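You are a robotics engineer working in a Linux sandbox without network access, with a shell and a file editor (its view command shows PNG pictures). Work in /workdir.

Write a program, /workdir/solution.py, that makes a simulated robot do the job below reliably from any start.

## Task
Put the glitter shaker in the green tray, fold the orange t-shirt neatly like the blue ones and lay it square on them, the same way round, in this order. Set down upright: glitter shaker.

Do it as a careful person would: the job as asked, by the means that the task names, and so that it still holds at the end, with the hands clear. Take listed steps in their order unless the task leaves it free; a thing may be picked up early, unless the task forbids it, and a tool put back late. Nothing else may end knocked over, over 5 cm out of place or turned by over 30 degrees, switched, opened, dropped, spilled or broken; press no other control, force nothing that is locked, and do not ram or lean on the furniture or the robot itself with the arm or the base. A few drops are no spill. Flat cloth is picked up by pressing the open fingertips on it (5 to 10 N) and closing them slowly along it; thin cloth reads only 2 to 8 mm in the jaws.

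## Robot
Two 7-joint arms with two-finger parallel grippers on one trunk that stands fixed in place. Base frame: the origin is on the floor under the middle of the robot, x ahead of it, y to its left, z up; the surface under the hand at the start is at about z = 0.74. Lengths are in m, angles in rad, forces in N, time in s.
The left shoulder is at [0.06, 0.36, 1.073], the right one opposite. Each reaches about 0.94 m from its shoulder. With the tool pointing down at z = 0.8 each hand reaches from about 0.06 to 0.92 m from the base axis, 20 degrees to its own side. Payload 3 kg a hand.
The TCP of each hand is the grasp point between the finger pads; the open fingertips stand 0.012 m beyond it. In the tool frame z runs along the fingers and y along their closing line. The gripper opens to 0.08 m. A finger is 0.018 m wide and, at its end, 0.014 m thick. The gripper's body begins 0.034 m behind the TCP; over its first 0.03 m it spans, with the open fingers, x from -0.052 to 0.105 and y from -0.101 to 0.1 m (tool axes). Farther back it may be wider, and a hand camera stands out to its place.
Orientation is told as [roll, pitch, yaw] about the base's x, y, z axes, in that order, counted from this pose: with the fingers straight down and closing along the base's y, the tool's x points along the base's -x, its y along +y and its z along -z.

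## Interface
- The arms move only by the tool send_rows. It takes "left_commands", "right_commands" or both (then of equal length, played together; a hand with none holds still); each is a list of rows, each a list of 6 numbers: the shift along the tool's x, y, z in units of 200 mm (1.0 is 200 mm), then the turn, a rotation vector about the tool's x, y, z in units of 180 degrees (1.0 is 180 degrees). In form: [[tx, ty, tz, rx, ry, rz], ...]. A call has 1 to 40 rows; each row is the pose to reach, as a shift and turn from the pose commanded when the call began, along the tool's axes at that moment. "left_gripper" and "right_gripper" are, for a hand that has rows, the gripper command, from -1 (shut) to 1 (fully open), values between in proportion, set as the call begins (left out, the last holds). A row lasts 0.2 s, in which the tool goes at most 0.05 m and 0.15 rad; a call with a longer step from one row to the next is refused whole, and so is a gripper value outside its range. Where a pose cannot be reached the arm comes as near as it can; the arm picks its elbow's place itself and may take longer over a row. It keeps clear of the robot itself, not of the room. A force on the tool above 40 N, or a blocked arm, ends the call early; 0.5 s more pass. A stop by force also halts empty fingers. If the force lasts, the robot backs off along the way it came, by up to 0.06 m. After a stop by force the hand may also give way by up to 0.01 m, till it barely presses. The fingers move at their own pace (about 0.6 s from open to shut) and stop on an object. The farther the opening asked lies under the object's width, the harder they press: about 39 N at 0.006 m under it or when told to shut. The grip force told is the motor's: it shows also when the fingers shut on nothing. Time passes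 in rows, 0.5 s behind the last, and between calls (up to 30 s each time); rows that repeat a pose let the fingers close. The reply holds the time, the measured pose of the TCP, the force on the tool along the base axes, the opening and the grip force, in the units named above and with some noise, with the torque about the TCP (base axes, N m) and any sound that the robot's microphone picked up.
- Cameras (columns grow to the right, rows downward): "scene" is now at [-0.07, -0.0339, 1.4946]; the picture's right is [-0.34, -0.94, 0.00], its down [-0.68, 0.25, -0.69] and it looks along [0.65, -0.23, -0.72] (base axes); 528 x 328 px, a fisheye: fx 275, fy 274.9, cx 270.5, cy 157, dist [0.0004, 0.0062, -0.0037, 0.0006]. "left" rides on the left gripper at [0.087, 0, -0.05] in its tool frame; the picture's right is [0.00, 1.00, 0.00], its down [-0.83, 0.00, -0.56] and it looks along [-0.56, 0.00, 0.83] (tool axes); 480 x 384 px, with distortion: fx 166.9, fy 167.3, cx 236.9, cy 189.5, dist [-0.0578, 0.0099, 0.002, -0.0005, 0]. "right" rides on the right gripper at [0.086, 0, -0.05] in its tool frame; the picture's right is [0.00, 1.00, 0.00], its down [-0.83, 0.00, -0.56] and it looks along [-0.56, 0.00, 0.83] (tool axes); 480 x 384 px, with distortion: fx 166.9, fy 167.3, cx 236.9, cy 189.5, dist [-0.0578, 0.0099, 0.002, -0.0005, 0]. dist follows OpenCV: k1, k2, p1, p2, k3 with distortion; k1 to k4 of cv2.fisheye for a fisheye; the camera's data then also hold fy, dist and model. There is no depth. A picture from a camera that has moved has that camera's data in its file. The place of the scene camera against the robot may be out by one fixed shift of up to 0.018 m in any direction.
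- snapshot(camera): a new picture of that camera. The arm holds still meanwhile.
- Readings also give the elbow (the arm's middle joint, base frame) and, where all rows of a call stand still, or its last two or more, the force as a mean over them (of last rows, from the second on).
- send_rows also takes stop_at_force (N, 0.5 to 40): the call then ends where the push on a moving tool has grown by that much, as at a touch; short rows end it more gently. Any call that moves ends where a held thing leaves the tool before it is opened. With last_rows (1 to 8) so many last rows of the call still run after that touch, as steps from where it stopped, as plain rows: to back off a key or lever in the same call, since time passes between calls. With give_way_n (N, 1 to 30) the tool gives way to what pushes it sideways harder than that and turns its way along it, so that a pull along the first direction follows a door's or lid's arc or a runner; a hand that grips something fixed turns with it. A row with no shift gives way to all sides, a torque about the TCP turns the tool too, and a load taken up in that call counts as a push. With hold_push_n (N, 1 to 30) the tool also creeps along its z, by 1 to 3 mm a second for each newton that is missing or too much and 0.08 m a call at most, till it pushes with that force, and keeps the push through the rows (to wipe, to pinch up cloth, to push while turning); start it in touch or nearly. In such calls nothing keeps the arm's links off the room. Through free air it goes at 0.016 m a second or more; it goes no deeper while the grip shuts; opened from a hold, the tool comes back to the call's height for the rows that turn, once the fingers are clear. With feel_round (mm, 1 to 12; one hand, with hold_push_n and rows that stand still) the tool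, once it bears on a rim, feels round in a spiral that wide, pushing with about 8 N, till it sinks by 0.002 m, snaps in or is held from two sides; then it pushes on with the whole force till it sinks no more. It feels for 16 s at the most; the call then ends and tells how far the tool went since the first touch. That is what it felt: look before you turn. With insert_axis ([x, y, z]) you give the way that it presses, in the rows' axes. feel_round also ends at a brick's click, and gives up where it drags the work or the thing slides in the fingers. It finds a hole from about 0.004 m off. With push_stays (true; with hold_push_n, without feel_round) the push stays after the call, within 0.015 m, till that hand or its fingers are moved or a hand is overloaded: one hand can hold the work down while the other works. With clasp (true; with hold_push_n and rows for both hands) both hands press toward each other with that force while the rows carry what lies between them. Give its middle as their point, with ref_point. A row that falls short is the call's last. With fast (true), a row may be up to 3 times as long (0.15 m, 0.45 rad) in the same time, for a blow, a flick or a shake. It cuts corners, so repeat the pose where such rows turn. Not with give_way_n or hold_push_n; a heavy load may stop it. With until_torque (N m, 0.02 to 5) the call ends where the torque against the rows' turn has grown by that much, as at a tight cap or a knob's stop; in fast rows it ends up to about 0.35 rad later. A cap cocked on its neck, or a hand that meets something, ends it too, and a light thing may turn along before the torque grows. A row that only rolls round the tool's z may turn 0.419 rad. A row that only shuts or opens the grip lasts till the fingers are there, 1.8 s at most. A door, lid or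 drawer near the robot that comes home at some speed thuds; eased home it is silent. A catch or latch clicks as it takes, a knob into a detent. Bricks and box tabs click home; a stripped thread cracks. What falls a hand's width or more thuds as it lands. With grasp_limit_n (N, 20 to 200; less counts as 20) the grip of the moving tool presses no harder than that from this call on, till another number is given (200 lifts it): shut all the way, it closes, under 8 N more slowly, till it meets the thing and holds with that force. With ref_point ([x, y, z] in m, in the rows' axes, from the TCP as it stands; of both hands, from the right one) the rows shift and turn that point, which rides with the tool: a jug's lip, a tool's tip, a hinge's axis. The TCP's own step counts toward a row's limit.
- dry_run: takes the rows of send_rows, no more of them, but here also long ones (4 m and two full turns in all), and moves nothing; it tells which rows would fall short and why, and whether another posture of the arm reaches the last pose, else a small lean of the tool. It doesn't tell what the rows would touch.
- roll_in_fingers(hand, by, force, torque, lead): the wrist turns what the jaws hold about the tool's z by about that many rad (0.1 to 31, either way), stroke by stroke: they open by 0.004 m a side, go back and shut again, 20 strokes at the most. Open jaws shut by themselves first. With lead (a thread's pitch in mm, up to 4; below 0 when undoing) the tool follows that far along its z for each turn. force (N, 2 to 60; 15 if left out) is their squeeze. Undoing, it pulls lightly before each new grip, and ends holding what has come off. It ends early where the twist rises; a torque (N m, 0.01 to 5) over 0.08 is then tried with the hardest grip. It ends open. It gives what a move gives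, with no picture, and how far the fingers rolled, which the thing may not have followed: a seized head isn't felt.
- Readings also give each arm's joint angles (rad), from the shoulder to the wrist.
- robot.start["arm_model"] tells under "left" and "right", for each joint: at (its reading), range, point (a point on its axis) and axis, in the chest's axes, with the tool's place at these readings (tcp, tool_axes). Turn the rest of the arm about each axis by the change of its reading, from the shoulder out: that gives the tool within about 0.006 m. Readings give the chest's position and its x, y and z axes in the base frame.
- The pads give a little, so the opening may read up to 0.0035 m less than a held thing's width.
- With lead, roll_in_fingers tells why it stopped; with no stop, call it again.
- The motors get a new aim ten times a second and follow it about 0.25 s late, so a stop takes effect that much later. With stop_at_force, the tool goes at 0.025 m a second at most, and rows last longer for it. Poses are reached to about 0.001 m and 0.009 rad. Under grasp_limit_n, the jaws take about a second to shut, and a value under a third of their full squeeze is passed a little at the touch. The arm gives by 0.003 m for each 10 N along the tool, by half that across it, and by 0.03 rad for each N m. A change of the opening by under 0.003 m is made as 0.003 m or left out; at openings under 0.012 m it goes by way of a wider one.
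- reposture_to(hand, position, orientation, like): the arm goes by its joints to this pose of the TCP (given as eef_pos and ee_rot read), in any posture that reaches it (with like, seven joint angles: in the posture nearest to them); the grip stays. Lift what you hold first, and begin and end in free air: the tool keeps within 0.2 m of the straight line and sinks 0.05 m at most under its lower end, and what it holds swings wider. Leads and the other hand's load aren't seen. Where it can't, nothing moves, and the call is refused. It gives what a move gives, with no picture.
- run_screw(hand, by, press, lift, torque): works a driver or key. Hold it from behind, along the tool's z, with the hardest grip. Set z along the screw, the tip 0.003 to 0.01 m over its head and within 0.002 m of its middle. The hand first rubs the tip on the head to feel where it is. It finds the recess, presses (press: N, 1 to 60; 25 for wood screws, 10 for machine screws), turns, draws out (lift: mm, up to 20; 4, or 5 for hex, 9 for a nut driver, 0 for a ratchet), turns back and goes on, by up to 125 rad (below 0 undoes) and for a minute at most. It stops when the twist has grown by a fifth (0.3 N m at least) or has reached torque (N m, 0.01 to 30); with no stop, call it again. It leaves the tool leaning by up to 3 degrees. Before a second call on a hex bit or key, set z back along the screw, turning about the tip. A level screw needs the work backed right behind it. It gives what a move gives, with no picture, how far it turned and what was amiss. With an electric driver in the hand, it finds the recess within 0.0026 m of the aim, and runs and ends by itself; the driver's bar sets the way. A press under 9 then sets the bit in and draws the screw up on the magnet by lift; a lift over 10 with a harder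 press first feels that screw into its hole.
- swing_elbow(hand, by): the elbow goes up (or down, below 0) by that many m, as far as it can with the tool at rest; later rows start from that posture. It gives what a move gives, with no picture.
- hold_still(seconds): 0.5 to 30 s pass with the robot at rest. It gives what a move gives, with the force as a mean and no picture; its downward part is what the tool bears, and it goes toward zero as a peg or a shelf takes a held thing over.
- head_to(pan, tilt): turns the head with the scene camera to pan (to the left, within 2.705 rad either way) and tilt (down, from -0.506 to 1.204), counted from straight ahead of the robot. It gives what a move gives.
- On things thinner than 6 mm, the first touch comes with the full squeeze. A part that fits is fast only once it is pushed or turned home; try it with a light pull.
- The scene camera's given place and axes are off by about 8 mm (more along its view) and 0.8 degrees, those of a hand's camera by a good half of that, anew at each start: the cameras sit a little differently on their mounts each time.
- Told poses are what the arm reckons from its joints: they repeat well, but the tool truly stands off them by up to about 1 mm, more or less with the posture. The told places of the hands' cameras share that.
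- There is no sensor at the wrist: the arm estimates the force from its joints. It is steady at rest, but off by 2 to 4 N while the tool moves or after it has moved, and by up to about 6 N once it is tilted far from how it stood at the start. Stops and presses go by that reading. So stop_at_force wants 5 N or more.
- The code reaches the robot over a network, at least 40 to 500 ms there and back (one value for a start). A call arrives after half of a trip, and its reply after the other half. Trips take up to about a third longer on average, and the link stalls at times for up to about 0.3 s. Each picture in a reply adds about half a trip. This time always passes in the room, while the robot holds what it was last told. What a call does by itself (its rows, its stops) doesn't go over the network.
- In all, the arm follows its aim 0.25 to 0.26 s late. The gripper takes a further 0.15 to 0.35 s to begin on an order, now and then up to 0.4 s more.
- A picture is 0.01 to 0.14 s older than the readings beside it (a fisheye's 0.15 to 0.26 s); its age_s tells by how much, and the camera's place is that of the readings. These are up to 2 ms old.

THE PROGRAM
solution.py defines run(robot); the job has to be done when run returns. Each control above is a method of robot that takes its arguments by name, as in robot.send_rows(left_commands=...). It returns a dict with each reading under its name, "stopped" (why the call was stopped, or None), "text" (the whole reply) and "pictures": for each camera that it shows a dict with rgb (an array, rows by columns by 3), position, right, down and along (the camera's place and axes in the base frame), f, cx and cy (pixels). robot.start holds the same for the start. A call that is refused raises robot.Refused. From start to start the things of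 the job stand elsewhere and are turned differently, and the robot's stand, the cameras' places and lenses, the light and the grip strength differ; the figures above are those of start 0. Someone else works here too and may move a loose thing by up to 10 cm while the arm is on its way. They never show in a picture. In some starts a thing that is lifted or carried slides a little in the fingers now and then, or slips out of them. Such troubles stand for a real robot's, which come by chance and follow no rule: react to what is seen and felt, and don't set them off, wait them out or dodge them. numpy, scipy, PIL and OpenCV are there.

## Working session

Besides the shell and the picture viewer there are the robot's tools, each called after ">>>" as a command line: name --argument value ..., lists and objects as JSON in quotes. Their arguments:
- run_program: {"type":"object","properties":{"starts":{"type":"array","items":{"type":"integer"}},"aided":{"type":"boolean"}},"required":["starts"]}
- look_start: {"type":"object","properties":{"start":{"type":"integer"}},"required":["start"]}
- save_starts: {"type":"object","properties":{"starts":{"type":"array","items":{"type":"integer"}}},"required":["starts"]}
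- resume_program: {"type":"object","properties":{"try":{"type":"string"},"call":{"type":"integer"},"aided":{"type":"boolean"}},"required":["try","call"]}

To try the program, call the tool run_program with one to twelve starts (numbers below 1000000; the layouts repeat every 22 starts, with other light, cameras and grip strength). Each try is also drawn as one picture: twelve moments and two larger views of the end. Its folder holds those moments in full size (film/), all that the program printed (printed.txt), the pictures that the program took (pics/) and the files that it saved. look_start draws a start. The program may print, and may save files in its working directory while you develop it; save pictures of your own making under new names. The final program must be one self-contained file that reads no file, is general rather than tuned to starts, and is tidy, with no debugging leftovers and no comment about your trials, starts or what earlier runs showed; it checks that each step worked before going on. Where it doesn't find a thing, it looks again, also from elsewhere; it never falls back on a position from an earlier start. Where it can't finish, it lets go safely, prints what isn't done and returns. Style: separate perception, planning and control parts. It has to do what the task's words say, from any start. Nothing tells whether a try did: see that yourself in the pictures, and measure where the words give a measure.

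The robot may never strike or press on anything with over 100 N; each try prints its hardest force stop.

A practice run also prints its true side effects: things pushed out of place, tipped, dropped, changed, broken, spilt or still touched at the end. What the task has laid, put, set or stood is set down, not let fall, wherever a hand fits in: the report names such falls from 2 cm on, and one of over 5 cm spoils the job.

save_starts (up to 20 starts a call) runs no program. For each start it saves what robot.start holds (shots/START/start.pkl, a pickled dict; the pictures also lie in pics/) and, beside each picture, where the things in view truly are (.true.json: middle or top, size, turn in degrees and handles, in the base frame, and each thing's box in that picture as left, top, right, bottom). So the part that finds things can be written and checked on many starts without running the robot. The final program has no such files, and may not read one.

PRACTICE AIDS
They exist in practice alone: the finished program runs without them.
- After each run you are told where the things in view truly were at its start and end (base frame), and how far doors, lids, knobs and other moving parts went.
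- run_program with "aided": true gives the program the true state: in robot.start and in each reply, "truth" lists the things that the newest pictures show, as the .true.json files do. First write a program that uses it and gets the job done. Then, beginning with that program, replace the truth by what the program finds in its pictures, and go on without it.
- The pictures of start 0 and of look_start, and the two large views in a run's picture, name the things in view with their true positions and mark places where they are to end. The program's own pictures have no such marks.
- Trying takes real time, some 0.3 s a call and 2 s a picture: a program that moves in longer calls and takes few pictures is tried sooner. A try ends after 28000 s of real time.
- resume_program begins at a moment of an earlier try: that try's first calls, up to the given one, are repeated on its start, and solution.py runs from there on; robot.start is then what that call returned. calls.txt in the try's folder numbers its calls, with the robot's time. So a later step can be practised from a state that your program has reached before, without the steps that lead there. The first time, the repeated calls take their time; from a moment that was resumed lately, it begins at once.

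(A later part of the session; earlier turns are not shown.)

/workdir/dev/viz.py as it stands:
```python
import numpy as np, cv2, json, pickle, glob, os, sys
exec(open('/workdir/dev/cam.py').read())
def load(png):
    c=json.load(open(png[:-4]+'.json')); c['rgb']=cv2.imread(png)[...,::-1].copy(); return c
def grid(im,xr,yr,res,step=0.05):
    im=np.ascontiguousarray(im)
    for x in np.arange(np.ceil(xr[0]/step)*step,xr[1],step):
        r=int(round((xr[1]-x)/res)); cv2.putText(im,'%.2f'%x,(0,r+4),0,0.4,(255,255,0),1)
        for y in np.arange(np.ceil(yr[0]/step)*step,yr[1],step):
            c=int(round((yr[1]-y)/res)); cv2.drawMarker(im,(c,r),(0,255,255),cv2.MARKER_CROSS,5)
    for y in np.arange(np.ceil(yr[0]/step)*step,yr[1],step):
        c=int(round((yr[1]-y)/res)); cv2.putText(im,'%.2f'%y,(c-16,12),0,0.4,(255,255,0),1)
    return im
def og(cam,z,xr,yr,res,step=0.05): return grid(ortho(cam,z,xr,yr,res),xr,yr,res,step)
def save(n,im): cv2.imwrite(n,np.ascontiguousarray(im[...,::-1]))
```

```bash
cd /workdir; cat src/e_job.py; cat dev/sum.sh dev/lg.sh dev/rs.sh dev/t6.py
```

```text
# ---------------------------------------------------------------- the job

PARKED = {"left": Pose([0.58, 0.40, 1.02], 0.0), "right": Pose([0.62, -0.44, 1.02], 0.0)}


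def posts(hand, *places, z=1.03):
    return [(hand, Pose([x, y, z], 0.0)) for x, y in places]


class Job:
    def __init__(self, robot):
        self.arms = Arms(robot)
        self.eyes = Eyes(robot, self.arms)
        self.edge = self.tray = self.shaker = self.shirt = self.strip = self.waist = self.pile = self.pile_home = None
        self.obstacles = []

    def survey(self):
        self.arms.move(PARKED, grip={hand: OPEN for hand in HANDS})
        views = [self.eyes.view(hand) for hand in HANDS]
        line = table_edge(views)
        if line is None:
            line = self.eyes.search("the table's edge", lambda view: table_edge([view]),
                                    posts("left", (0.52, 0.3), (0.45, 0.2)))
        self.edge = line[1]
        self.tray = find_tray(views[0]) or self.see_tray()
        self.obstacles = [outline for view in views for name in ("orange", "blue")
                          for outline, _ in view.shapes(name, TABLE + 0.012, 0.004)]

    def see_tray(self):
        return self.eyes.search("the tray", find_tray,
                                [("left", None)] + posts("left", (0.66, 0.35), (0.74, 0.45), (0.6, 0.15)))

    def see_shaker(self):
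        places = [("right", None)] + posts("right", (0.55, -0.3), (0.7, -0.1), (0.72, -0.5), (0.55, -0.1))
        places += [("right", PARKED["right"])] + posts("left", (0.55, 0.1), (0.7, 0.3), (0.55, 0.4))
        return self.eyes.search("the shaker", lambda view: find_shaker(view, self.edge), places)

    def take_shaker(self, hand, foot, tilt):
        """Grasps the shaker; returns None, or where it stands if it was not there or not caught."""
        grasp = shaker_grasp(hand, foot, self.obstacles, tilt)
        self.arms.move({hand: grasp.shifted(up=0.13)}, {hand: grasp.shifted(up=0.083)}, grip={hand: OPEN})
        seen = find_shaker(self.eyes.view(hand), self.edge)
        if seen is None:
            self.arms.move(self.arms.raised(0.1, [hand]), PARKED)
            return self.see_shaker()
        if length(seen - foot) > 0.015:
            return seen
        if not self.arms.attempt({hand: grasp.shifted(seen - foot, 0.05)}, {hand: grasp.shifted(seen - foot)}, step=0.02):
            self.arms.grip({hand: 0.0}, grasp_limit_n=25)
            if self.holds_shaker(hand):
                return None
        self.arms.grip({hand: OPEN}, grasp_limit_n=200)
        self.arms.move(self.arms.raised(0.12, [hand]), PARKED)
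        return self.see_shaker()

    def holds_shaker(self, hand):
        return abs(self.arms.width(hand) - 2 * SHAKER_RADIUS) < 0.007

    def set_shaker(self, hand, spot, floor):
        """Carries the shaker to a spot and stands it there; returns whether it stayed in the fingers."""
        held = self.arms.pose[hand]
        tilt = length(held.lean)
        yaw = bearing(at(spot, 0.0) - SHOULDER[hand]) if tilt else 0.0
        above = Pose(at(spot, held.place[2] + 0.065), yaw, tilt * way(yaw))
        kept = not self.arms.attempt(self.arms.raised(0.065, [hand]), {hand: above}) and self.holds_shaker(hand)
        if kept and floor > TABLE:
            tray = self.glimpse_tray(hand)
            if tray is not None:
                above = above.shifted(tray.origin - spot)
        if kept:
            down = above.shifted(up=floor - TABLE - 0.065)
            self.arms.attempt({hand: above}, {hand: down.shifted(up=0.03)})
            self.arms.attempt({hand: down.shifted(up=-0.004)}, step=0.004, stop_at_force=5)
            kept = self.holds_shaker(hand)
        self.arms.grip({hand: 0.058}, grasp_limit_n=200)
        self.arms.move(self.arms.raised(0.03, [hand]), self.arms.raised(0.11, [hand]), step=0.03)
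        return kept

    def glimpse_tray(self, hand):
        return None

    def place_shaker(self):
        foot = self.see_shaker()
        for _ in range(8):
            tilt = length(lean_for("left", at(self.tray.origin, CLEAR)))
            hand = "left" if reach("left", foot) < UPRIGHT_REACH + 0.005 else "right"
            self.arms.move({other: PARKED[other] for other in HANDS if other != hand})
            if hand == "left":
                self.tray = self.see_tray()
            elsewhere = self.take_shaker(hand, foot, tilt if hand == "left" else 0.0)
            if elsewhere is not None:
                foot = elsewhere
                continue
            spot = self.tray.origin if hand == "left" else handover_spot(self.edge, self.obstacles, foot)
            self.set_shaker(hand, spot, TABLE + (0.004 if hand == "left" else 0.0))
            if hand == "right":
                foot = spot
                continue
            self.arms.move({"left": look_pose("left", spot, 0.97, ahead=0.15)}, grip={"left": OPEN})
            self.tray = self.see_tray()
            foot = find_shaker(self.eyes.view("left"), self.edge, TRAY_RIM - 0.015)
            if foot is None:
                foot = self.see_shaker()
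            if np.abs(self.tray.local(foot)).max() < 0.04:
                self.shaker = foot
                return
        raise Trouble("the shaker is not in the tray")

    def see_shirt(self, hand, places, z=TABLE + 0.006):
        def whole_shirt(view):
            outline, whole = find_shirt(view, z)
            return outline if whole else None
        return self.eyes.search("the whole shirt", whole_shirt, posts(hand, *places, z=1.05))

    def take_sleeve(self, hand, pose, angle):
        """Looks at a sleeve from close by and pinches it."""
        height, opening = (0.017, 0.04) if hand == "left" else (0.008, 0.052)
        for _ in range(5):
            self.arms.move({hand: look_pose(hand, pose.place[:2], 0.91, pose.yaw)}, grip={hand: opening})
            outline = find_shirt(self.eyes.view(hand), TABLE + height)[0]
            if outline is None:
                break
            expected, pose = pose, sleeve_pinch(hand, outline, angle)
            if length(pose.place - expected.place) > 0.03:
                continue
            if hand == "left":
                lacking = room_lacking(pose, self.tray)
                if lacking:
                    self.arms.move(self.arms.raised(0.0, ["right"], -(lacking + 0.015) * way(angle)), step=0.02)
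                    continue
                pose = touching(hand, pose.place, pose.yaw, opening, lean_over(pose.place[:2], pose.yaw, self.shaker))
            self.arms.move({hand: pose.shifted(up=0.08)})
            if not self.arms.pinch({hand: pose}):
                return
            self.arms.let_go([hand])
        raise Trouble("cannot get hold of the sleeves")

    def take_sleeves(self):
        heap = self.see_shirt("left", [(0.64, 0.08), (0.7, 0.0), (0.56, 0.1), (0.7, 0.2)], TABLE + 0.012)
        angle = main_axis(heap, QUARTER) - 0.05
        poses = {hand: sleeve_pinch(hand, heap, angle) for hand in HANDS}
        self.arms.move({hand: look_pose(hand, pose.place[:2], 0.91, pose.yaw) for hand, pose in poses.items()})
        for hand in ("right", "left"):
            self.take_sleeve(hand, poses[hand], angle)

    def spread_shirt(self):
        arms = self.arms
        self.take_sleeves()
        self.shirt = folding_place(self.edge, self.tray)
        y = self.shirt.point(SHIRT_LONG - 0.25)[1]
        arms.carry(arms.raised(0.08), *shake_out(y, self.edge))
        arms.carry({"right": Pose([0.86, y - 0.21, PILE_TOP + 0.02], QUARTER)})
        arms.let_go(["right"])
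        for _ in range(3):
            arms.move({"right": Pose([self.edge + 0.07, y + 0.09, 0.93], 0.0)}, grip={"right": 0.04})
            outline = find_shirt(self.eyes.view("right"), TABLE + 0.003)[0]
            if outline is None:
                break
            pose = hem_pinch(outline)
            arms.move({"right": pose.shifted(up=0.05)})
            if not arms.pinch({"right": pose}):
                return
            arms.let_go(["right"])
        raise Trouble("cannot get hold of the hem")

    def fold_near_side(self):
        rise, level, lay, fold = lay_sideways(self.shirt)
        self.arms.carry(*rise, step=0.045)
        self.arms.carry(*level)
        self.arms.carry(*lay[:2])
        self.arms.carry(*lay[2:])
        self.arms.carry(*fold, step=0.03)
        self.arms.let_go(HANDS)


    def fold_far_side(self):
        arms = self.arms
        y = self.shirt.point(SHIRT_LONG / 2)[1]
        for _ in range(3):
            arms.move({"right": Pose([0.66, y - 0.35, 0.95], QUARTER / 2)})
            outline = self.see_shirt("left", [(0.67, y), (0.62, y + 0.05), (0.72, y)])
            planned, self.shirt = self.shirt, fit_half_folded(outline, self.shirt)
            if length(self.shirt.point(SHIRT_LONG) - planned.point(SHIRT_LONG)) > 0.045:
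                raise Trouble("the collar does not lie flat")
            held, poses = far_side_holds(self.shirt, outline)
            arms.move({"left": poses["left"].shifted(up=0.12)}, {hand: poses[hand].shifted(up=0.06) for hand in HANDS},
                      grip={hand: 0.036 for hand in HANDS})
            if not arms.pinch(poses):
                yaws = {hand: poses[hand].yaw for hand in HANDS}
                arms.carry(*fold_over(self.shirt, held, yaws, FAR_LOSS), step=0.03)
                arms.let_go(HANDS)
                self.strip = self.shirt.moved(SHIRT_LONG, 0.0, -np.pi)
                return
            arms.let_go(HANDS)
        raise Trouble("cannot get hold of the far side")

    def see_strip(self):
        x, y = self.strip.point(0.15)
        self.arms.move({"right": Pose([0.64, y - 0.45, 0.97], QUARTER / 2)})
        self.arms.move({"left": Pose([x, y, 1.05], 0.0)})
        outline = find_shirt(self.eyes.view("left"), TABLE + 0.01)[0]
        self.strip, wide = fit_strip(outline, self.strip)
        print("strip", self.strip.origin, np.degrees(self.strip.angle), wide)

    def turn_strip(self):
        arms = self.arms
        self.see_strip()
        stop = strip_stop(self.strip, self.edge, self.shaker)
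        path = [turning_presses(between(self.strip, stop, share), self.shaker) for share in np.linspace(0, 1, 11)]
        arms.move({"left": path[0]["left"].shifted(up=0.12)}, {hand: path[0][hand].shifted(up=0.06) for hand in HANDS},
                  grip={"left": 0.05, "right": 0.06})
        arms.press(path[0])
        trim = {hand: arms.pose[hand].place[2] - path[0][hand].place[2] for hand in HANDS}
        arms.move(*[{hand: poses[hand].shifted(up=trim[hand]) for hand in HANDS} for poses in path[1:]], step=0.03)
        arms.move(arms.raised(0.08))
        self.strip = stop
        self.see_strip()

    def see_pile(self, near=(0.75, -0.46)):
        x, y = near
        return self.eyes.search("the pile", find_pile, posts("right", (x - 0.07, y), (x - 0.14, y + 0.08), (x, y - 0.08)))

    def pinch_pair(self, frame, u, splay=0.2, apart=PAIR_APART, opening=0.055):
        poses = pair(frame, u, TABLE + 0.015, splay, apart)
        self.arms.move({"left": poses["left"].shifted(up=0.13)}, {hand: poses[hand].shifted(up=0.09) for hand in HANDS},
                       grip={hand: opening for hand in HANDS})
        if self.arms.pinch(poses):
            self.arms.let_go(HANDS)
            return False
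        return True

    def turn_face_up(self):
        arms = self.arms
        for _ in range(3):
            if self.pinch_pair(self.strip, SHOULDER_PINCH):
                break
            self.see_strip()
        else:
            raise Trouble("cannot get hold of the shoulders")
        place = turning_place(self.edge, self.tray, self.shaker)
        rise, lay = turn_over(self.strip, place, self.edge)
        arms.carry(*rise)
        arms.carry(*lay, step=0.03)
        arms.let_go(HANDS, (0.01, 0.0))
        self.waist = place.moved(-WAIST_PINCH)
        self.see_waist()

    def see_waist(self):
        x, y = self.waist.origin
        self.arms.move({"right": Pose([0.66, y - 0.36, 1.0], QUARTER / 2)}, {"left": Pose([x + 0.06, y, 1.03], 0.0)})
        outline = find_shirt(self.eyes.view("left"), TABLE + 0.008)[0]
        self.waist, wide = fit_waist(outline, self.waist)
        print("strip waist", self.waist.origin, np.degrees(self.waist.angle), wide)

    def push_pile(self, travel, turn):
        arms = self.arms
        above, beside, along = push_path(self.pile, travel, turn)
        arms.move(*above, grip={"right": OPEN})
        if not arms.attempt(beside, step=0.01, stop_at_force=8) and not arms.attempt(*along, step=0.015):
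            self.pile = pushed(self.pile, travel, turn)
        back = -np.sign(travel) * 0.025 * self.pile.axes[1]
        arms.move(arms.raised(0.003, ["right"], back), arms.raised(0.12, ["right"], back))

    def fetch_pile(self):
        self.arms.move({"left": PARKED["left"]})
        self.pile = self.pile_home = self.see_pile()
        for _ in range(4):
            self.push_pile(*fetching_push(self.pile, self.waist, self.edge))
            goal = self.pile
            self.pile = self.see_pile(self.pile.origin)
            print("pile", self.pile_home.origin, round(np.degrees(self.pile_home.angle)), "goal", goal.origin, round(np.degrees(goal.angle)), "is", self.pile.origin, round(np.degrees(self.pile.angle)), laying_reach(self.pile))
            if laying_reach(self.pile) < 0.885:
                return
        raise Trouble("cannot bring the pile within reach")

    def lay_on_pile(self):
        arms = self.arms
        for _ in range(3):
            if self.pinch_pair(self.waist, 0.0, *WAIST[:3]):
                break
            self.see_waist()
        else:
            raise Trouble("cannot get hold of the waist")
        rise, lay = lay_folded(self.waist, self.pile)
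        arms.carry(*rise)
        arms.carry(*lay, step=0.025)
        arms.let_go(HANDS, -0.015 * self.pile.axes[0])

    def return_pile(self):
        self.push_pile(*returning_push(self.pile, self.pile_home))
# sum.sh run starts... 
r=$1; shift
for s in "$@"; do echo "-- $s $(grep -c 'passed its limit' /workdir/runs/${r}_start$s/log.txt) stops"; grep -E '^(strip|pile|FAIL|bundle|note)' /workdir/runs/${r}_start$s/log.txt | sed -E 's/([0-9]\.[0-9]{3})[0-9]+/\1/g' | cut -c1-140; done
# lg.sh run start from-tag : short log
awk -v t="== $3" 'index($0,t)==1{p=1} p' /workdir/runs/$1_start$2/log.txt | grep -v 'stops so far' | sed -e 's/ | folded[^|]*//g' -e 's/ | small t[^|]*//' -e 's/; the commanded pose now.*//' | if [ -z "$5" ]; then sed -e 's/\(PIC [a-z0-9]*\).*/\1/'; else cat; fi | cut -c1-${W:-200} | head -${4:-60}
# rs.sh RUN_START TAG exp : build with state embedded as ST
cd /workdir; python3 - "$1" "$2" <<'P'
import sys,pickle,base64
st=pickle.load(open('/workdir/runs/%s/states.pkl'%sys.argv[1],'rb'))[sys.argv[2]]
open('/workdir/tmp/st.py','w').write('import base64\nST=pickle.loads(base64.b64decode(%r))\n'%base64.b64encode(pickle.dumps(st)))
print('call',st['call'])
P
cat src/a_geom.py src/b_see.py src/c_plan.py src/d_ctrl.py src/e_job.py src/z_dev.py tmp/st.py dev/$3.py > solution.py; python3 -c "exec(open('solution.py').read())"; date
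def run(robot):
    def test(job):
        A=job.arms
        A.move({'left':PARKED['left']})
        def tr():
            x,y=job.pile.origin if job.pile else (0.7,-0.36)
            A.move({'right':Pose([x-0.07,y,0.95],QUARTER)})
            r=A.robot.r.snapshot(camera='right'); t=[t for t in r['truth'] if 'blue' in t['name']]
            t.sort(key=lambda t:-t['centre'][2]); 
            return [Frame(k['centre'],np.radians(k['yaw']+90)) for k in t]
        def push(side,L,alpha,turn,off,tilt,tip,step,opening=0.08):
            P=tr(); s=P[0]; job.pile=s
            shift=np.array([np.sin(alpha),-side*np.cos(alpha)])*L
            def hand(share,out=0.0,up=0.0):
                chord=Frame(s.origin,s.angle+share*turn/2)
                pile=Frame(chord.world(share*shift*np.sinc(share*turn/(2*np.pi))),s.angle+share*turn)
                point=pile.point(off,side*(PILE_WIDE/2+0.012+out))
                lean=lean_for('right',at(point,TABLE+0.024),given=-side*tilt*pile.axes[1])
                return {'right':touching('right',point,pile.angle+QUARTER,opening,lean,TABLE+tip+up)},pile
            A.move(hand(0,0.03,0.11)[0],hand(0,0.03,0.0)[0],grip={'right':opening})
            log=[]; e=None; done=0
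            for k in (0.25,0.5,0.75,1.0):
                e=A.attempt(hand(k)[0],step=step); r=A.reading; done=k
                log.append('%s dz%.1f%s'%(np.round(r['right_contact_force']).astype(int).tolist(),1000*(r['right_eef_pos'][2]-hand(k)[0]['right'].place[2]),' STOP' if e else ''))
                if e: break
            back=side*0.03*s.axes[1]; A.move(A.raised(0,['right'],back),A.raised(0.11,['right'],back)); F=' '.join(log); e=step
            g=hand(1)[1]; job.pile=g; Q=tr()
            print('RES side %d L %.2f a %.2f turn %.2f off %.2f tilt %.2f tip %.3f op %.2f'%(side,L,alpha,turn,off,tilt,tip,opening),'err',g.local(Q[0].origin).round(3),'%.0f'%np.degrees(Q[0].angle-g.angle),'lower',Q[0].local(Q[-1].origin).round(3),'%.0f'%np.degrees(Q[-1].angle-Q[0].angle),'at',Q[0].origin,'%.0f'%np.degrees(Q[0].angle),F,e)
        push(1,0.15,0.3,0.0,-0.03,0.35,0.002,0.01)
        push(-1,0.15,-0.3,0.0,0.03,0.0,0.011,0.01)
        push(1,0.15,0.3,0.0,-0.03,0.35,0.008,0.01)
        push(-1,0.15,-0.3,0.0,0.03,0.0,0.004,0.01)
        push(1,0.15,0.3,0.0,-0.03,0.6,0.002,0.01)
        push(-1,0.15,-0.5,0.0,0.05,0.0,0.011,0.025)
        push(1,0.15,0.3,0.0,-0.03,0.35,0.002,0.025)
        push(-1,0.15,0.0,0.4,0.03,0.0,0.011,0.01)
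        push(1,0.15,0.0,-0.4,0.03,0.6,0.005,0.005)
    dev_run(robot,[('a',test)],ST)
```

```bash
cd /workdir; bash dev/sum.sh 051 0 1 2 6 7 8 10 11 13 15 16 17; python3 dev/fin.py 051 0,1,2,6,7,11,15,16 j0r 4 0.0009; cat dev/fin.py dev/multi.py dev/pick.py dev/ed.py
```

```text
-- 0 0 stops
strip [0.630 0.259] -89.153 0.165
strip [0.588 0.197] -40.024 0.166
strip waist [0.645 0.075] 2.968 0.181
pile [ 0.716 -0.494] -2 goal [ 0.672 -0.256] 23 is [ 0.670  -0.259] 25 0.840
bundle [[120, 105], [-112, 90], [-116, -90], [121, -92]] neck [124, 8] top 0.818 home [-43, 238] 27
-- 1 0 stops
strip [0.627 0.247] -88.177 0.167
strip [0.580   0.236] -39.345 0.168
strip waist [0.645 0.074 ] 4.305 0.183
pile [ 0.696 -0.366] 6 goal [ 0.667 -0.253] 22 is [ 0.669  -0.249] 24 0.837
bundle [[108, 114], [-119, 97], [-111, -85], [116, -81]] neck [116, 22] top 0.815 home [-25, 118] 18
-- 2 0 stops
strip [0.627 0.257] -89.185 0.166
strip [0.586 0.240] -41.849 0.168
strip waist [0.645  0.087] 3.075 0.185
pile [ 0.714 -0.385] 7 goal [ 0.676 -0.234] 21 is [ 0.673 -0.233] 23 0.832
bundle [[109, 113], [-107, 92], [-105, -91], [124, -84]] neck [113, 20] top 0.826 home [-42, 151] 16
-- 6 0 stops
strip [0.625 0.260] -90.288 0.160
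strip [0.585 0.238 ] -40.153 0.161
strip [0.578 0.246] -40.166 0.161
strip waist [0.645 0.086] 0.792 0.200
pile [ 0.721 -0.439] -17 goal [ 0.703 -0.225] 27 is [ 0.696 -0.225] 24 0.845
bundle [[117, 93], [-112, 95], [-108, -97], [110, -92]] neck [122, 1] top 0.825 home [-27, 216] 41
-- 7 0 stops
strip [0.632 0.253] -89.649 0.171
strip [0.590 0.232] -39.672 0.172
strip waist [0.645  0.084] 1.156 0.184
pile [ 0.715 -0.448 ] -2 goal [ 0.679 -0.241] 22 is [ 0.678 -0.240] 23 0.840
bundle [[98, 111], [-124, 89], [-120, -89], [115, -89]] neck [115, 12] top 0.828 home [-38, 210] 26
-- 8 0 stops
FAIL b Trouble('the shaker is not in the tray')
-- 10 0 stops
FAIL e Trouble('the collar does not lie flat')
-- 11 0 stops
strip [0.626 0.249] -88.029 0.168
strip [0.586 0.240 ] -42.704 0.169
strip waist [0.645  0.084] 1.119 0.195
pile [ 0.674 -0.477] 8 goal [ 0.638 -0.244] 10 is [ 0.631 -0.249] 15 0.828
bundle [[104, 106], [-120, 101], [-117, -92], [97, -93]] neck [98, 8] top 0.822 home [-42, 230] 7
-- 13 0 stops
FAIL e Trouble('the collar does not lie flat')
-- 15 0 stops
strip [0.629  0.228] -90.441 0.166
strip [0.587 0.225] -39.671 0.168
strip waist [0.645 0.087 ] 1.632 0.183
pile [ 0.750 -0.495] 19 goal [ 0.664 -0.241 ] 19 is [ 0.661 -0.247] 23 0.832
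bundle [[103, 109], [-118, 80], [-127, -89], [92, -125]] neck [116, 0] top 0.824 home [-90, 250] 4
-- 16 0 stops
strip [0.633 0.256] -89.441 0.169
strip [0.589 0.239] -40.884 0.170
strip waist [0.645 0.077] 3.582 0.181
pile [ 0.777 -0.394 ] -15 goal [ 0.742 -0.215] 37 is [ 0.736 -0.218] 33 0.854
bundle [[110, 117], [-117, 82], [-119, -84], [111, -104]] neck [123, 5] top 0.818 home [-42, 177] 48
-- 17 0 stops
FAIL b Trouble('the shaker is not in the tray')
exec(open('/workdir/dev/viz.py').read())
ims=[]; run,starts,names=sys.argv[1:4]; cols=int(sys.argv[4]); res=float(sys.argv[5]) if len(sys.argv)>5 else 0.0012
for s in starts.split(','):
  P=pickle.load(open('/workdir/runs/%s_start%s/pics.pkl'%(run,s),'rb'))
  for n in names.split(','):
    N=int(0.33/res)
    if n not in P: ims.append(np.zeros((N,N,3),np.uint8)); continue
    c=P[n]; o,a=c['pile']; big=np.ascontiguousarray(ortho(c,0.79,(o[0]-0.25,o[0]+0.25),(o[1]-0.25,o[1]+0.25),res)); m=big.shape[0]/2
    im=cv2.warpAffine(big,cv2.getRotationMatrix2D((m,m),-np.degrees(a),1),big.shape[:2]); k=int(m-N/2); im=np.clip(im[k:k+N,k:k+N]*1.4,0,255).astype(np.uint8).copy()
    h=N//2; cv2.rectangle(im,(h-int(0.1075/res),h-int(0.122/res)),(h+int(0.1075/res),h+int(0.122/res)),(0,255,255),1)
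    cv2.putText(im,s+' '+n,(4,16),0,0.55,(255,255,255),2); ims.append(im)
while len(ims)%cols: ims.append(np.zeros_like(ims[0]))
save('/workdir/tmp/b.png',np.vstack([np.hstack(ims[i:i+cols]) for i in range(0,len(ims),cols)]))
exec(open('/workdir/dev/viz.py').read())
# usage: multi.py run starts name z x0 x1 y0 y1 res cols  (z=raw for plain pictures)
run,starts,names=sys.argv[1],sys.argv[2],sys.argv[3]
dirs=sorted(glob.glob('/workdir/runs/%s_start*'%run),key=lambda d:int(d.split('start')[-1])) if starts=='all' else ['/workdir/runs/%s_start%s'%(run,s) for s in starts.split(',')]
ims=[]
for R in dirs:
  try: P=pickle.load(open(R+'/pics.pkl','rb'))
  except Exception: P={}
  for n in names.split(','):
    if sys.argv[4]=='raw':
        sc=float(sys.argv[5]); cols=int(sys.argv[6])
        if n in P:
            im=P[n]['rgb']
            if P[n]['model']=='fisheye': im=im[20:260,115:415]
        else: im=np.zeros((384,480,3),np.uint8)
        im=cv2.resize(im,(int(480*sc),int(384*sc)),interpolation=cv2.INTER_AREA if sc<1 else cv2.INTER_CUBIC)
    else:
        z=float(sys.argv[4]); xr=tuple(map(float,sys.argv[5:7])); yr=tuple(map(float,sys.argv[7:9])); res=float(sys.argv[9]); cols=int(sys.argv[10])
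        if n in P:
            im=og(P[n],z,xr,yr,res,0.05 if res<0.0011 else 0.1); t=P[n].get('truth')
            if t:
                for l,p in zip('ABCDN',t['own_corners']+[t['neck']]):
                    c=(int((yr[1]-p[1])/res),int((xr[1]-p[0])/res)); cv2.circle(im,c,3,(0,0,255),1); cv2.putText(im,l,(c[0]+6,c[1]),0,0.45,(0,0,255),1)
        else: im=None
    if im is not None: cv2.putText(im,R.split('start')[-1]+' '+n,(36,30),0,0.55,(255,255,255),2)
    ims.append(im)
ref=[i for i in ims if i is not None][0]; ims=[np.zeros_like(ref) if i is None else i for i in ims]
while len(ims)%cols: ims.append(np.zeros_like(ref))
save('/workdir/tmp/b.png',np.vstack([np.hstack(ims[i:i+cols]) for i in range(0,len(ims),cols)]))
import sys,pickle,cv2,numpy as np,glob
ims=[]
for it in sys.argv[1].split(','):
    r,n=it.split(':'); R=glob.glob('/workdir/runs/'+(r if '_' in r else r+'_*'))[0]; P=pickle.load(open(R+'/pics.pkl','rb'))
    im=P[n]['rgb'][...,::-1]
    if P[n]['model']=='fisheye': im=cv2.resize(im[20:260,115:415],(480,384),interpolation=cv2.INTER_CUBIC)
    sc=float(sys.argv[3]) if len(sys.argv)>3 else 1
    im=cv2.resize(im,None,fx=sc,fy=sc,interpolation=cv2.INTER_CUBIC); cv2.putText(im,it,(5,18),0,0.6,(0,255,255),2); ims.append(im)
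cols=int(sys.argv[2])
while len(ims)%cols: ims.append(np.zeros_like(ims[0]))
cv2.imwrite('/workdir/tmp/a.png',np.vstack([np.hstack(ims[i:i+cols]) for i in range(0,len(ims),cols)]))
def sub(path, old, new, n=1):
    path='/workdir/src/'+path+'.py'; s=open(path).read(); assert s.count(old)>=1, (path, old); open(path,'w').write(s.replace(old,new) if n==0 else s.replace(old,new,n))
def redef(path, name, new):
    """replace a whole top-level function or method"""
    import re
    path='/workdir/src/'+path+'.py'; s=open(path).read()
    m=re.search(r'^( *)def %s\(.*?\n(?=\n*(?:\1(?:def |class |@|[A-Za-z#])| {0,3}[A-Za-z#])|\n*\Z)'%name, s, re.S|re.M)
    assert m, name
    open(path,'w').write(s[:m.start()]+(new.strip('\n')+'\n' if new.strip() else '')+(s[m.end():] if new.strip() else s[m.end():].lstrip('\n')))
```

View /workdir/tmp/b.png

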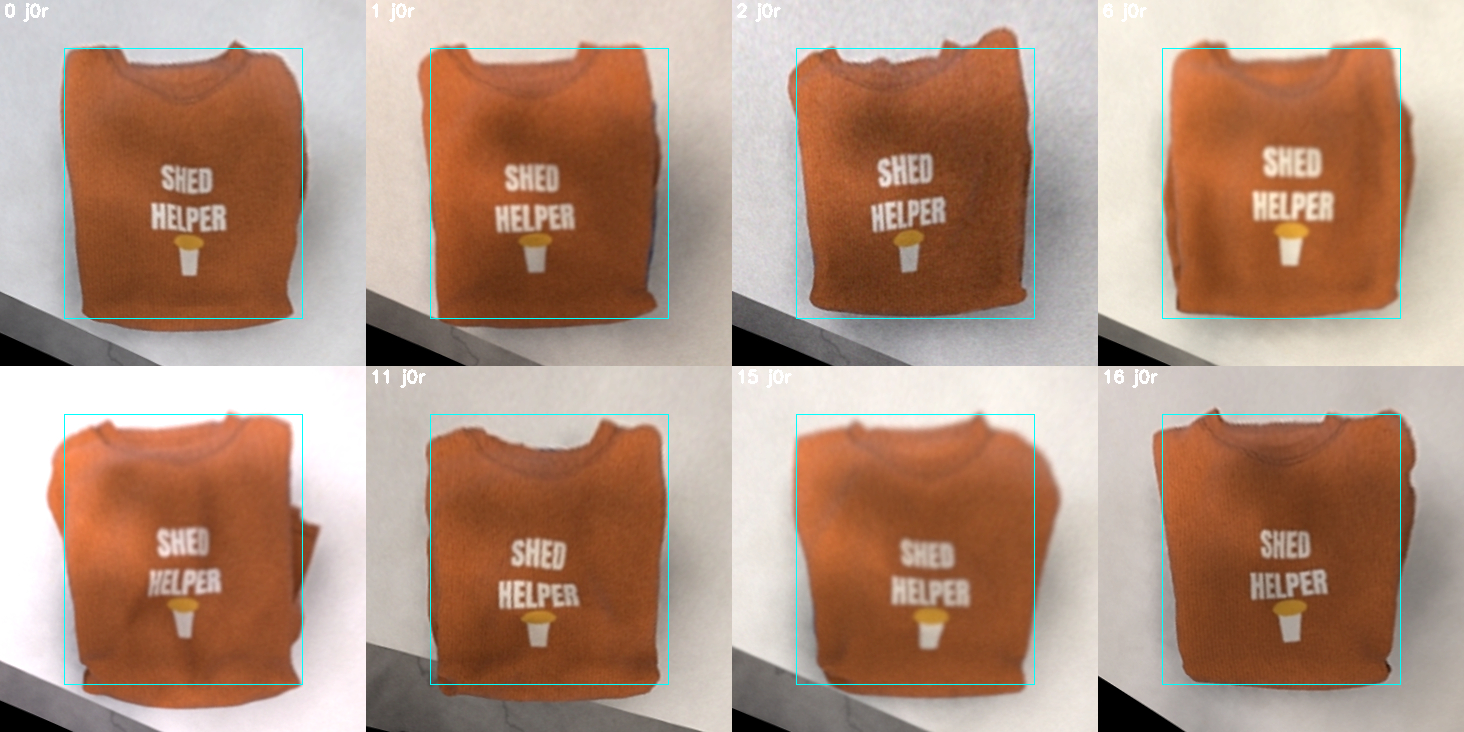

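```bash
cd /workdir; W=170 bash dev/lg.sh 051 8 b 45 t; echo; W=170 bash dev/lg.sh 051 17 b 50 t
```

```text
== b call 4 real 4
  5 PIC b0r glitter [0.596, -0.227, 0.766] -88.0 0 | shirt ABCD [[0.714, 0.143, 0.767], [0.698, 0.1, 0.742], [0.766, 0.24, 0.758], [0.79, -0.216, 0.741]] N [0.767, -0.026
  6 t6 n4 r[0.5498, -0.3002, 1.0299] F[1.5, 1.2, -1.2] w0.0801
  7 PIC b1r glitter [0.596, -0.227, 0.766] -88.0 0 | shirt ABCD [[0.714, 0.143, 0.767], [0.698, 0.1, 0.742], [0.766, 0.24, 0.758], [0.79, -0.216, 0.741]] N [0.767, -0.026
  8 t8 n6 r[0.6996, -0.1, 1.0307] F[-1.3, 0.9, -0.8] w0.0801
  9 PIC b2r glitter [0.596, -0.227, 0.766] -88.0 0 | shirt ABCD [[0.714, 0.143, 0.767], [0.698, 0.1, 0.742], [0.766, 0.24, 0.758], [0.79, -0.216, 0.741]] N [0.767, -0.026
  10 t9 n1 l[0.5803, 0.4001, 1.0203] F[-0.5, 2.1, -1.2] w0.0801
  11 t11 n7 r[0.5985, -0.2295, 0.8486] F[-0.6, 0.5, 0.0] w0.0801
  12 PIC b3r glitter [0.596, -0.227, 0.766] -88.0 0 | shirt ABCD [[0.714, 0.143, 0.767], [0.698, 0.1, 0.742], [0.766, 0.24, 0.758], [0.79, -0.216, 0.741]] N [0.767, -0.02
  13 t15 n8 l[0.5802, 0.4003, 1.0203] F[0.7, 1.2, -2.7] w0.0801 r[0.6206, -0.439, 1.0194] F[-0.7, 0.7, 0.1] w0.0801
  14 PIC b4r glitter [0.596, -0.227, 0.766] -88.0 0 | shirt ABCD [[0.714, 0.143, 0.767], [0.698, 0.1, 0.742], [0.766, 0.24, 0.758], [0.79, -0.216, 0.741]] N [0.767, -0.02
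  15 t17 n4 r[0.5502, -0.3005, 1.03] F[0.6, 0.0, -2.7] w0.0801
  16 PIC b5r glitter [0.596, -0.227, 0.766] -88.0 0 | shirt ABCD [[0.714, 0.143, 0.767], [0.698, 0.1, 0.742], [0.766, 0.24, 0.758], [0.79, -0.216, 0.741]] N [0.767, -0.02
  17 t19 n6 r[0.7004, -0.1004, 1.0303] F[0.3, -0.3, -1.5] w0.0801
  18 PIC b6r glitter [0.596, -0.227, 0.766] -88.0 0 | shirt ABCD [[0.714, 0.143, 0.767], [0.698, 0.1, 0.742], [0.766, 0.24, 0.758], [0.79, -0.216, 0.741]] N [0.767, -0.02
  19 t20 n1 l[0.5801, 0.4001, 1.0203] F[-0.7, 1.2, -1.5] w0.0801
  20 t22 n7 r[0.5991, -0.2297, 0.8487] F[0.3, -0.6, 0.3] w0.0801
  21 PIC b7r glitter [0.596, -0.227, 0.766] -88.0 0 | shirt ABCD [[0.714, 0.143, 0.767], [0.698, 0.1, 0.742], [0.766, 0.24, 0.758], [0.79, -0.216, 0.741]] N [0.767, -0.02
  22 t25 n8 l[0.58, 0.4003, 1.0203] F[0.9, 3.0, -1.1] w0.0801 r[0.6205, -0.4398, 1.0196] F[-0.2, 1.0, -0.5] w0.0801
  23 PIC b8r glitter [0.596, -0.227, 0.766] -88.0 0 | shirt ABCD [[0.714, 0.143, 0.767], [0.698, 0.1, 0.742], [0.766, 0.24, 0.758], [0.79, -0.216, 0.741]] N [0.767, -0.02
  24 t27 n4 r[0.5506, -0.2996, 1.0293] F[2.6, -0.8, -1.3] w0.0801
  25 PIC b9r glitter [0.596, -0.227, 0.766] -88.0 0 | shirt ABCD [[0.714, 0.143, 0.767], [0.698, 0.1, 0.742], [0.766, 0.24, 0.758], [0.79, -0.216, 0.741]] N [0.767, -0.02
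  26 t29 n6 r[0.7003, -0.0994, 1.0305] F[0.2, 0.1, -0.8] w0.0801
  27 PIC b10r glitter [0.596, -0.227, 0.766] -88.0 0 | shirt ABCD [[0.714, 0.143, 0.767], [0.698, 0.1, 0.742], [0.766, 0.24, 0.758], [0.79, -0.216, 0.741]] N [0.767, -0.0
  28 t30 n1 l[0.5799, 0.4004, 1.0203] F[0.9, 0.6, -1.7] w0.0801
  29 t32 n7 r[0.5985, -0.2292, 0.8498] F[1.0, -0.4, -0.8] w0.0801
  30 PIC b11r glitter [0.596, -0.227, 0.766] -88.0 0 | shirt ABCD [[0.714, 0.143, 0.767], [0.698, 0.1, 0.742], [0.766, 0.24, 0.758], [0.79, -0.216, 0.741]] N [0.767, -0.0
  31 t34 n8 l[0.5798, 0.4005, 1.0201] F[1.5, 2.0, -2.3] w0.0801 r[0.6204, -0.44, 1.0209] F[1.8, 1.1, -2.6] w0.0801
  32 PIC b12r glitter [0.596, -0.227, 0.766] -88.0 0 | shirt ABCD [[0.714, 0.143, 0.767], [0.698, 0.1, 0.742], [0.766, 0.24, 0.758], [0.79, -0.216, 0.741]] N [0.767, -0.0
  33 t36 n4 r[0.5499, -0.2998, 1.0293] F[-0.5, -0.8, -0.5] w0.0801
  34 PIC b13r glitter [0.596, -0.227, 0.766] -88.0 0 | shirt ABCD [[0.714, 0.143, 0.767], [0.698, 0.1, 0.742], [0.766, 0.24, 0.758], [0.79, -0.216, 0.741]] N [0.767, -0.0
  35 t38 n6 r[0.6999, -0.1015, 1.0302] F[1.0, 1.0, 0.0] w0.0801
  36 PIC b14r glitter [0.596, -0.227, 0.766] -88.0 0 | shirt ABCD [[0.714, 0.143, 0.767], [0.698, 0.1, 0.742], [0.766, 0.24, 0.758], [0.79, -0.216, 0.741]] N [0.767, -0.0
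  37 t41 n9 r[0.7194, -0.5016, 1.0299] F[-0.9, 1.4, -1.8] w0.0801
  38 PIC b15r glitter [0.596, -0.227, 0.766] -88.0 0 | shirt ABCD [[0.714, 0.143, 0.767], [0.698, 0.1, 0.742], [0.766, 0.24, 0.758], [0.79, -0.216, 0.741]] N [0.767, -0.0
  39 t42 n1 l[0.5797, 0.4005, 1.0202] F[-0.4, -0.1, -1.7] w0.0801
  40 t45 n9 r[0.5978, -0.2265, 0.8493] F[1.5, 0.3, -1.0] w0.0801
  41 PIC b16r glitter [0.596, -0.227, 0.766] -88.0 0 | shirt ABCD [[0.714, 0.143, 0.767], [0.698, 0.1, 0.742], [0.766, 0.24, 0.758], [0.79, -0.216, 0.741]] N [0.767, -0.0
  42 t48 n8 l[0.5797, 0.4003, 1.0203] F[0.2, 0.5, -0.4] w0.0801 r[0.6199, -0.4393, 1.0196] F[1.0, -0.9, -1.4] w0.0801
  43 PIC b17r glitter [0.596, -0.227, 0.766] -88.0 0 | shirt ABCD [[0.714, 0.143, 0.767], [0.698, 0.1, 0.742], [0.766, 0.24, 0.758], [0.79, -0.216, 0.741]] N [0.767, -0.0
  44 t49 n1 l[0.5797, 0.4003, 1.0203] F[0.4, 0.6, -0.3] w0.0801
  45 t52 n8 r[0.6014, -0.2276, 0.8492] F[1.2, 1.0, -0.5] w0.0801
  46 PIC b18r glitter [0.596, -0.227, 0.766] -88.0 0 | shirt ABCD [[0.714, 0.143, 0.767], [0.698, 0.1, 0.742], [0.766, 0.24, 0.758], [0.79, -0.216, 0.741]] N [0.767, -0.0
  47 t56 n8 l[0.5798, 0.4003, 1.0203] F[-0.4, 0.0, -1.4] w0.0801 r[0.62, -0.4393, 1.0198] F[0.6, 0.0, 0.0] w0.0801
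  48 PIC b19r glitter [0.596, -0.227, 0.766] -88.0 0 | shirt ABCD [[0.714, 0.143, 0.767], [0.698, 0.1, 0.742], [0.766, 0.24, 0.758], [0.79, -0.216, 0.741]] N [0.767, -0.0

== b call 4 real 5
  5 PIC b0r glitter [0.695, -0.235, 0.766] 15.0 0 | shirt ABCD [[0.694, 0.186, 0.767], [0.672, 0.146, 0.742], [0.761, 0.274, 0.758], [0.714, -0.18, 0.741]] N [0.72, 0.01,
  6 t7 n1 l[0.5795, 0.3999, 1.0203] F[-2.2, 2.0, 0.1] w0.0801
  7 t10 n8 r[0.6931, -0.2311, 0.8487] F[0.5, 0.6, -0.2] w0.0801
  8 PIC b1r glitter [0.695, -0.235, 0.766] 15.0 0 | shirt ABCD [[0.694, 0.186, 0.767], [0.672, 0.146, 0.742], [0.761, 0.274, 0.758], [0.714, -0.18, 0.741]] N [0.72, 0.01,
  9 t12 n5 r[0.6943, -0.2335, 0.7662] F[0.1, 0.4, 0.9] w0.0801
  10 t15 n1 r[0.6941, -0.2336, 0.7659] F[0.4, 0.5, 0.2] w0.0353
  11 t17 n8 r[0.6265, -0.1899, 0.831] F[0.8, 1.3, 0.2] w0.0353
  12 t18 n2 r[0.6267, -0.1903, 0.796] F[-0.7, 0.6, -1.4] w0.0353
  13 t21 n9 r[0.6267, -0.1903, 0.7661] F[0.7, 1.6, 0.2] w0.0353
  >> stopped in row 9 (right hand): the force on the tool changed by as much as was asked
  14 t23 n1 r[0.6266, -0.1903, 0.7661] F[0.5, 1.6, 0.2] w0.0581
  15 t24 n5 r[0.6268, -0.1905, 0.8758] F[0.4, 2.8, -0.4] w0.0581
  16 t26 n7 r[0.6192, -0.4396, 1.02] F[1.9, 1.3, 0.6] w0.0581
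  17 PIC b2l glitter [0.627, -0.19, 0.766] -29.0 0 | shirt ABCD [[0.694, 0.186, 0.767], [0.672, 0.146, 0.742], [0.761, 0.274, 0.758], [0.714, -0.18, 0.741]] N [0.72, 0.01
  18 t31 n15 l[0.6265, -0.1898, 0.8487] F[-1.5, 1.5, 0.4] w0.0801
  19 PIC b3l glitter [0.627, -0.19, 0.766] -29.0 0 | shirt ABCD [[0.694, 0.186, 0.767], [0.672, 0.146, 0.742], [0.761, 0.274, 0.758], [0.714, -0.18, 0.741]] N [0.72, 0.01
  20 t33 n5 l[0.6252, -0.1876, 0.7657] F[-1.3, 0.0, 1.4] w0.0801
  21 t36 n1 l[0.6253, -0.1876, 0.7661] F[-1.4, 0.4, 1.2] w0.035
  22 t39 n14 l[0.6452, 0.3517, 0.8312] F[0.0, 0.4, 1.3] w0.035
  23 t41 n2 l[0.6449, 0.3513, 0.7998] F[-2.4, 1.4, 1.4] w0.035
  24 t44 n9 l[0.6456, 0.3517, 0.7701] F[-0.4, 0.0, 0.1] w0.035
  >> stopped in row 9 (left hand): the force on the tool changed by as much as was asked
  25 t45 n1 l[0.6456, 0.3517, 0.7701] F[-0.3, -0.1, 0.2] w0.0577
  26 t47 n5 l[0.6453, 0.3517, 0.8801] F[-0.4, -0.7, 0.8] w0.0577
  27 t48 n3 l[0.5822, 0.3516, 0.9702] F[-2.0, 1.0, 0.6] w0.0798
  28 PIC b4l glitter [0.648, 0.352, 0.77] -13.0 0 | shirt ABCD [[0.694, 0.186, 0.767], [0.672, 0.146, 0.742], [0.761, 0.274, 0.758], [0.714, -0.18, 0.741]] N [0.72, 0.01,
  29 PIC b5l glitter [0.648, 0.352, 0.77] -13.0 0 | shirt ABCD [[0.694, 0.186, 0.767], [0.672, 0.146, 0.742], [0.761, 0.274, 0.758], [0.714, -0.18, 0.741]] N [0.72, 0.01,
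  30 PIC b6r glitter [0.648, 0.352, 0.77] -13.0 0 | shirt ABCD [[0.694, 0.186, 0.767], [0.672, 0.146, 0.742], [0.761, 0.274, 0.758], [0.714, -0.18, 0.741]] N [0.72, 0.01,
  31 t51 n4 r[0.5493, -0.3006, 1.0294] F[-1.0, 0.2, 0.2] w0.0581
  32 PIC b7r glitter [0.648, 0.352, 0.77] -13.0 0 | shirt ABCD [[0.694, 0.186, 0.767], [0.672, 0.146, 0.742], [0.761, 0.274, 0.758], [0.714, -0.18, 0.741]] N [0.72, 0.01,
  33 t53 n6 r[0.7002, -0.1002, 1.0292] F[0.6, 1.0, 0.0] w0.0581
  34 PIC b8r glitter [0.648, 0.352, 0.77] -13.0 0 | shirt ABCD [[0.694, 0.186, 0.767], [0.672, 0.146, 0.742], [0.761, 0.274, 0.758], [0.714, -0.18, 0.741]] N [0.72, 0.01,
  35 t56 n9 r[0.7189, -0.5001, 1.0303] F[0.7, 1.5, -0.6] w0.0581
  36 PIC b9r glitter [0.648, 0.352, 0.77] -13.0 0 | shirt ABCD [[0.694, 0.186, 0.767], [0.672, 0.146, 0.742], [0.761, 0.274, 0.758], [0.714, -0.18, 0.741]] N [0.72, 0.01,
  37 t59 n10 r[0.5494, -0.0998, 1.0298] F[0.6, 0.2, 0.2] w0.0581
  38 PIC b10r glitter [0.648, 0.352, 0.77] -13.0 0 | shirt ABCD [[0.694, 0.186, 0.767], [0.672, 0.146, 0.742], [0.761, 0.274, 0.758], [0.714, -0.18, 0.741]] N [0.72, 0.01
  39 t63 n8 r[0.6197, -0.4391, 1.02] F[0.2, 0.9, 0.4] w0.0581
  40 PIC b11l glitter [0.648, 0.352, 0.77] -13.0 0 | shirt ABCD [[0.694, 0.186, 0.767], [0.672, 0.146, 0.742], [0.761, 0.274, 0.758], [0.714, -0.18, 0.741]] N [0.72, 0.01
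  41 t65 n5 l[0.6619, 0.3954, 0.8498] F[-1.3, 1.4, 1.0] w0.0798
  42 PIC b12l glitter [0.648, 0.352, 0.77] -13.0 0 | shirt ABCD [[0.694, 0.186, 0.767], [0.672, 0.146, 0.742], [0.761, 0.274, 0.758], [0.714, -0.18, 0.741]] N [0.72, 0.01
  43 t67 n1 r[0.6196, -0.4399, 1.0201] F[0.8, 0.7, -0.1] w0.0581
  44 PIC b13l glitter [0.648, 0.352, 0.77] -13.0 0 | shirt ABCD [[0.694, 0.186, 0.767], [0.672, 0.146, 0.742], [0.761, 0.274, 0.758], [0.714, -0.18, 0.741]] N [0.72, 0.01
  45 t69 n4 l[0.6481, 0.3482, 0.8491] F[-1.1, 1.0, 0.1] w0.0798
  46 PIC b14l glitter [0.648, 0.352, 0.77] -13.0 0 | shirt ABCD [[0.694, 0.186, 0.767], [0.672, 0.146, 0.742], [0.761, 0.274, 0.758], [0.714, -0.18, 0.741]] N [0.72, 0.01
  47 t71 n5 l[0.651, 0.3519, 0.7763] F[-5.3, 0.9, 22.5] w0.0798
  48 t74 n1 l[0.6491, 0.3524, 0.7662] F[-1.7, -1.0, -0.5] w0.035
  49 t75 n3 l[0.6493, 0.3512, 0.8315] F[-2.6, 1.4, 0.4] w0.035
  50 t76 n2 l[0.6499, 0.3513, 0.8001] F[-0.6, 0.0, -1.3] w0.035
  51 t79 n9 l[0.649, 0.3515, 0.7659] F[-2.5, 0.3, 1.1] w0.035
```

```bash
cd /workdir; python3 dev/pick.py 051_start8:b0r,051_start8:b2r,051_start8:b3r,051_start17:b5l,051_start17:b11l,051_start17:b14l 3 1
```

```text
(no output)
```

View /workdir/tmp/a.png

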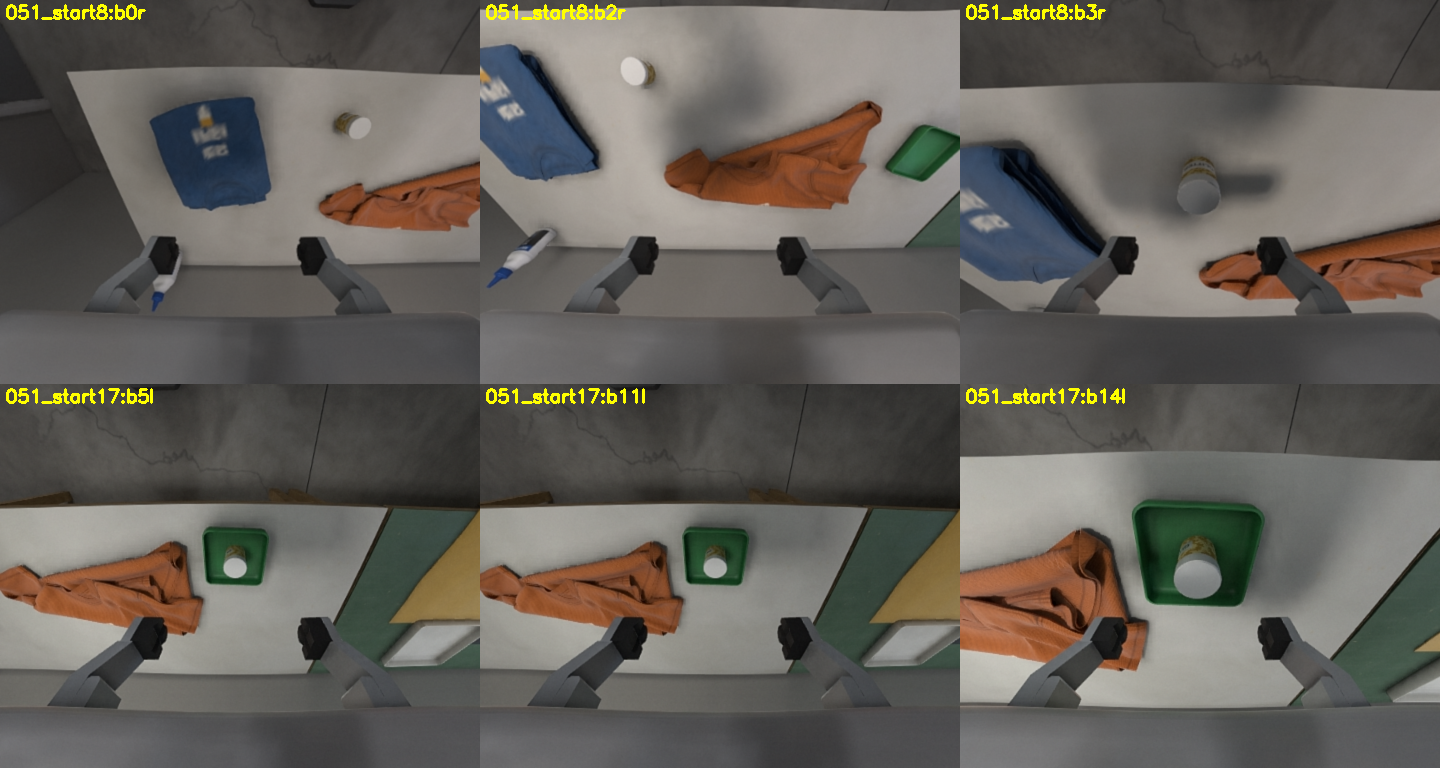

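```bash
cd /workdir; ls runs | wc -l; du -sh runs; ls shots | head -50; nproc; free -g; cat > dev/ds.py <<'E'
import pickle,glob,numpy as np,json,os
from PIL import Image
out=[]; seen=set()
for R in sorted(glob.glob('/workdir/runs/0[345]*_start*')):
    try: P=pickle.load(open(R+'/pics.pkl','rb'))
    except Exception: continue
    s=int(R.split('start')[-1])
    for n,p in P.items():
        if p.get('model')=='fisheye' or not p.get('things') or 'shift' not in p: continue
        key=(s,n[-1],tuple(np.round(np.array(p['position'])/0.02).astype(int)))
        if key in seen: continue
        seen.add(key); p=dict(p); p['run']=R.split('/')[-1]; p['start']=s; out.append(p)
print(len(out), sorted({p['start'] for p in out}))
pickle.dump(out,open('/workdir/tmp/ds.pkl','wb'))
print([t for t in out[0]['things']][:3])
E
python3 dev/ds.py
```

```text
116
1.8G	runs
0
1
10
11
12
13
14
15
16
17
18
19
2
20
21
22
23
24
25
26
27
28
29
3
30
31
32
33
34
35
36
37
38
39
4
5
6
7
8
9
2
               total        used        free      shared  buff/cache   available
Mem:               3           0           3           0           0           3
Swap:              0           0           0
419 [0, 1, 2, 3, 4, 5, 6, 7, 8, 9, 10, 11, 13, 14, 15, 16, 17, 19, 21]
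[{'name': 'glitter shaker', 'centre': [0.734, -0.351, 0.766], 'size': [0.038, 0.038, 0.052], 'yaw': 2.0, 'tilt': 0, 'foot_top_z': [0.74, 0.792]}, {'name': 'green tray', 'top': [0.616, 0.283, 0.744], 'size': [0.1, 0.1], 'yaw': -90.0}, {'name': 'orange t-shirt', 'centre': [0.725, -0.001, 0.75], 'corners': [[0.833, 0.159, 0.765], [0.602, 0.164, 0.758], [0.665, -0.264, 0.76], [0.742, -0.256, 0.748]], 'top_z': 0.784, 'own_corners': [[0.665, 0.096, 0.767], [0.643, 0.056, 0.742], [0.732, 0.184, 0.758], [0.685, -0.27, 0.741]], 'lies_open': 0.42, 'neck': [0.691, -0.08, 0.772]}]
```

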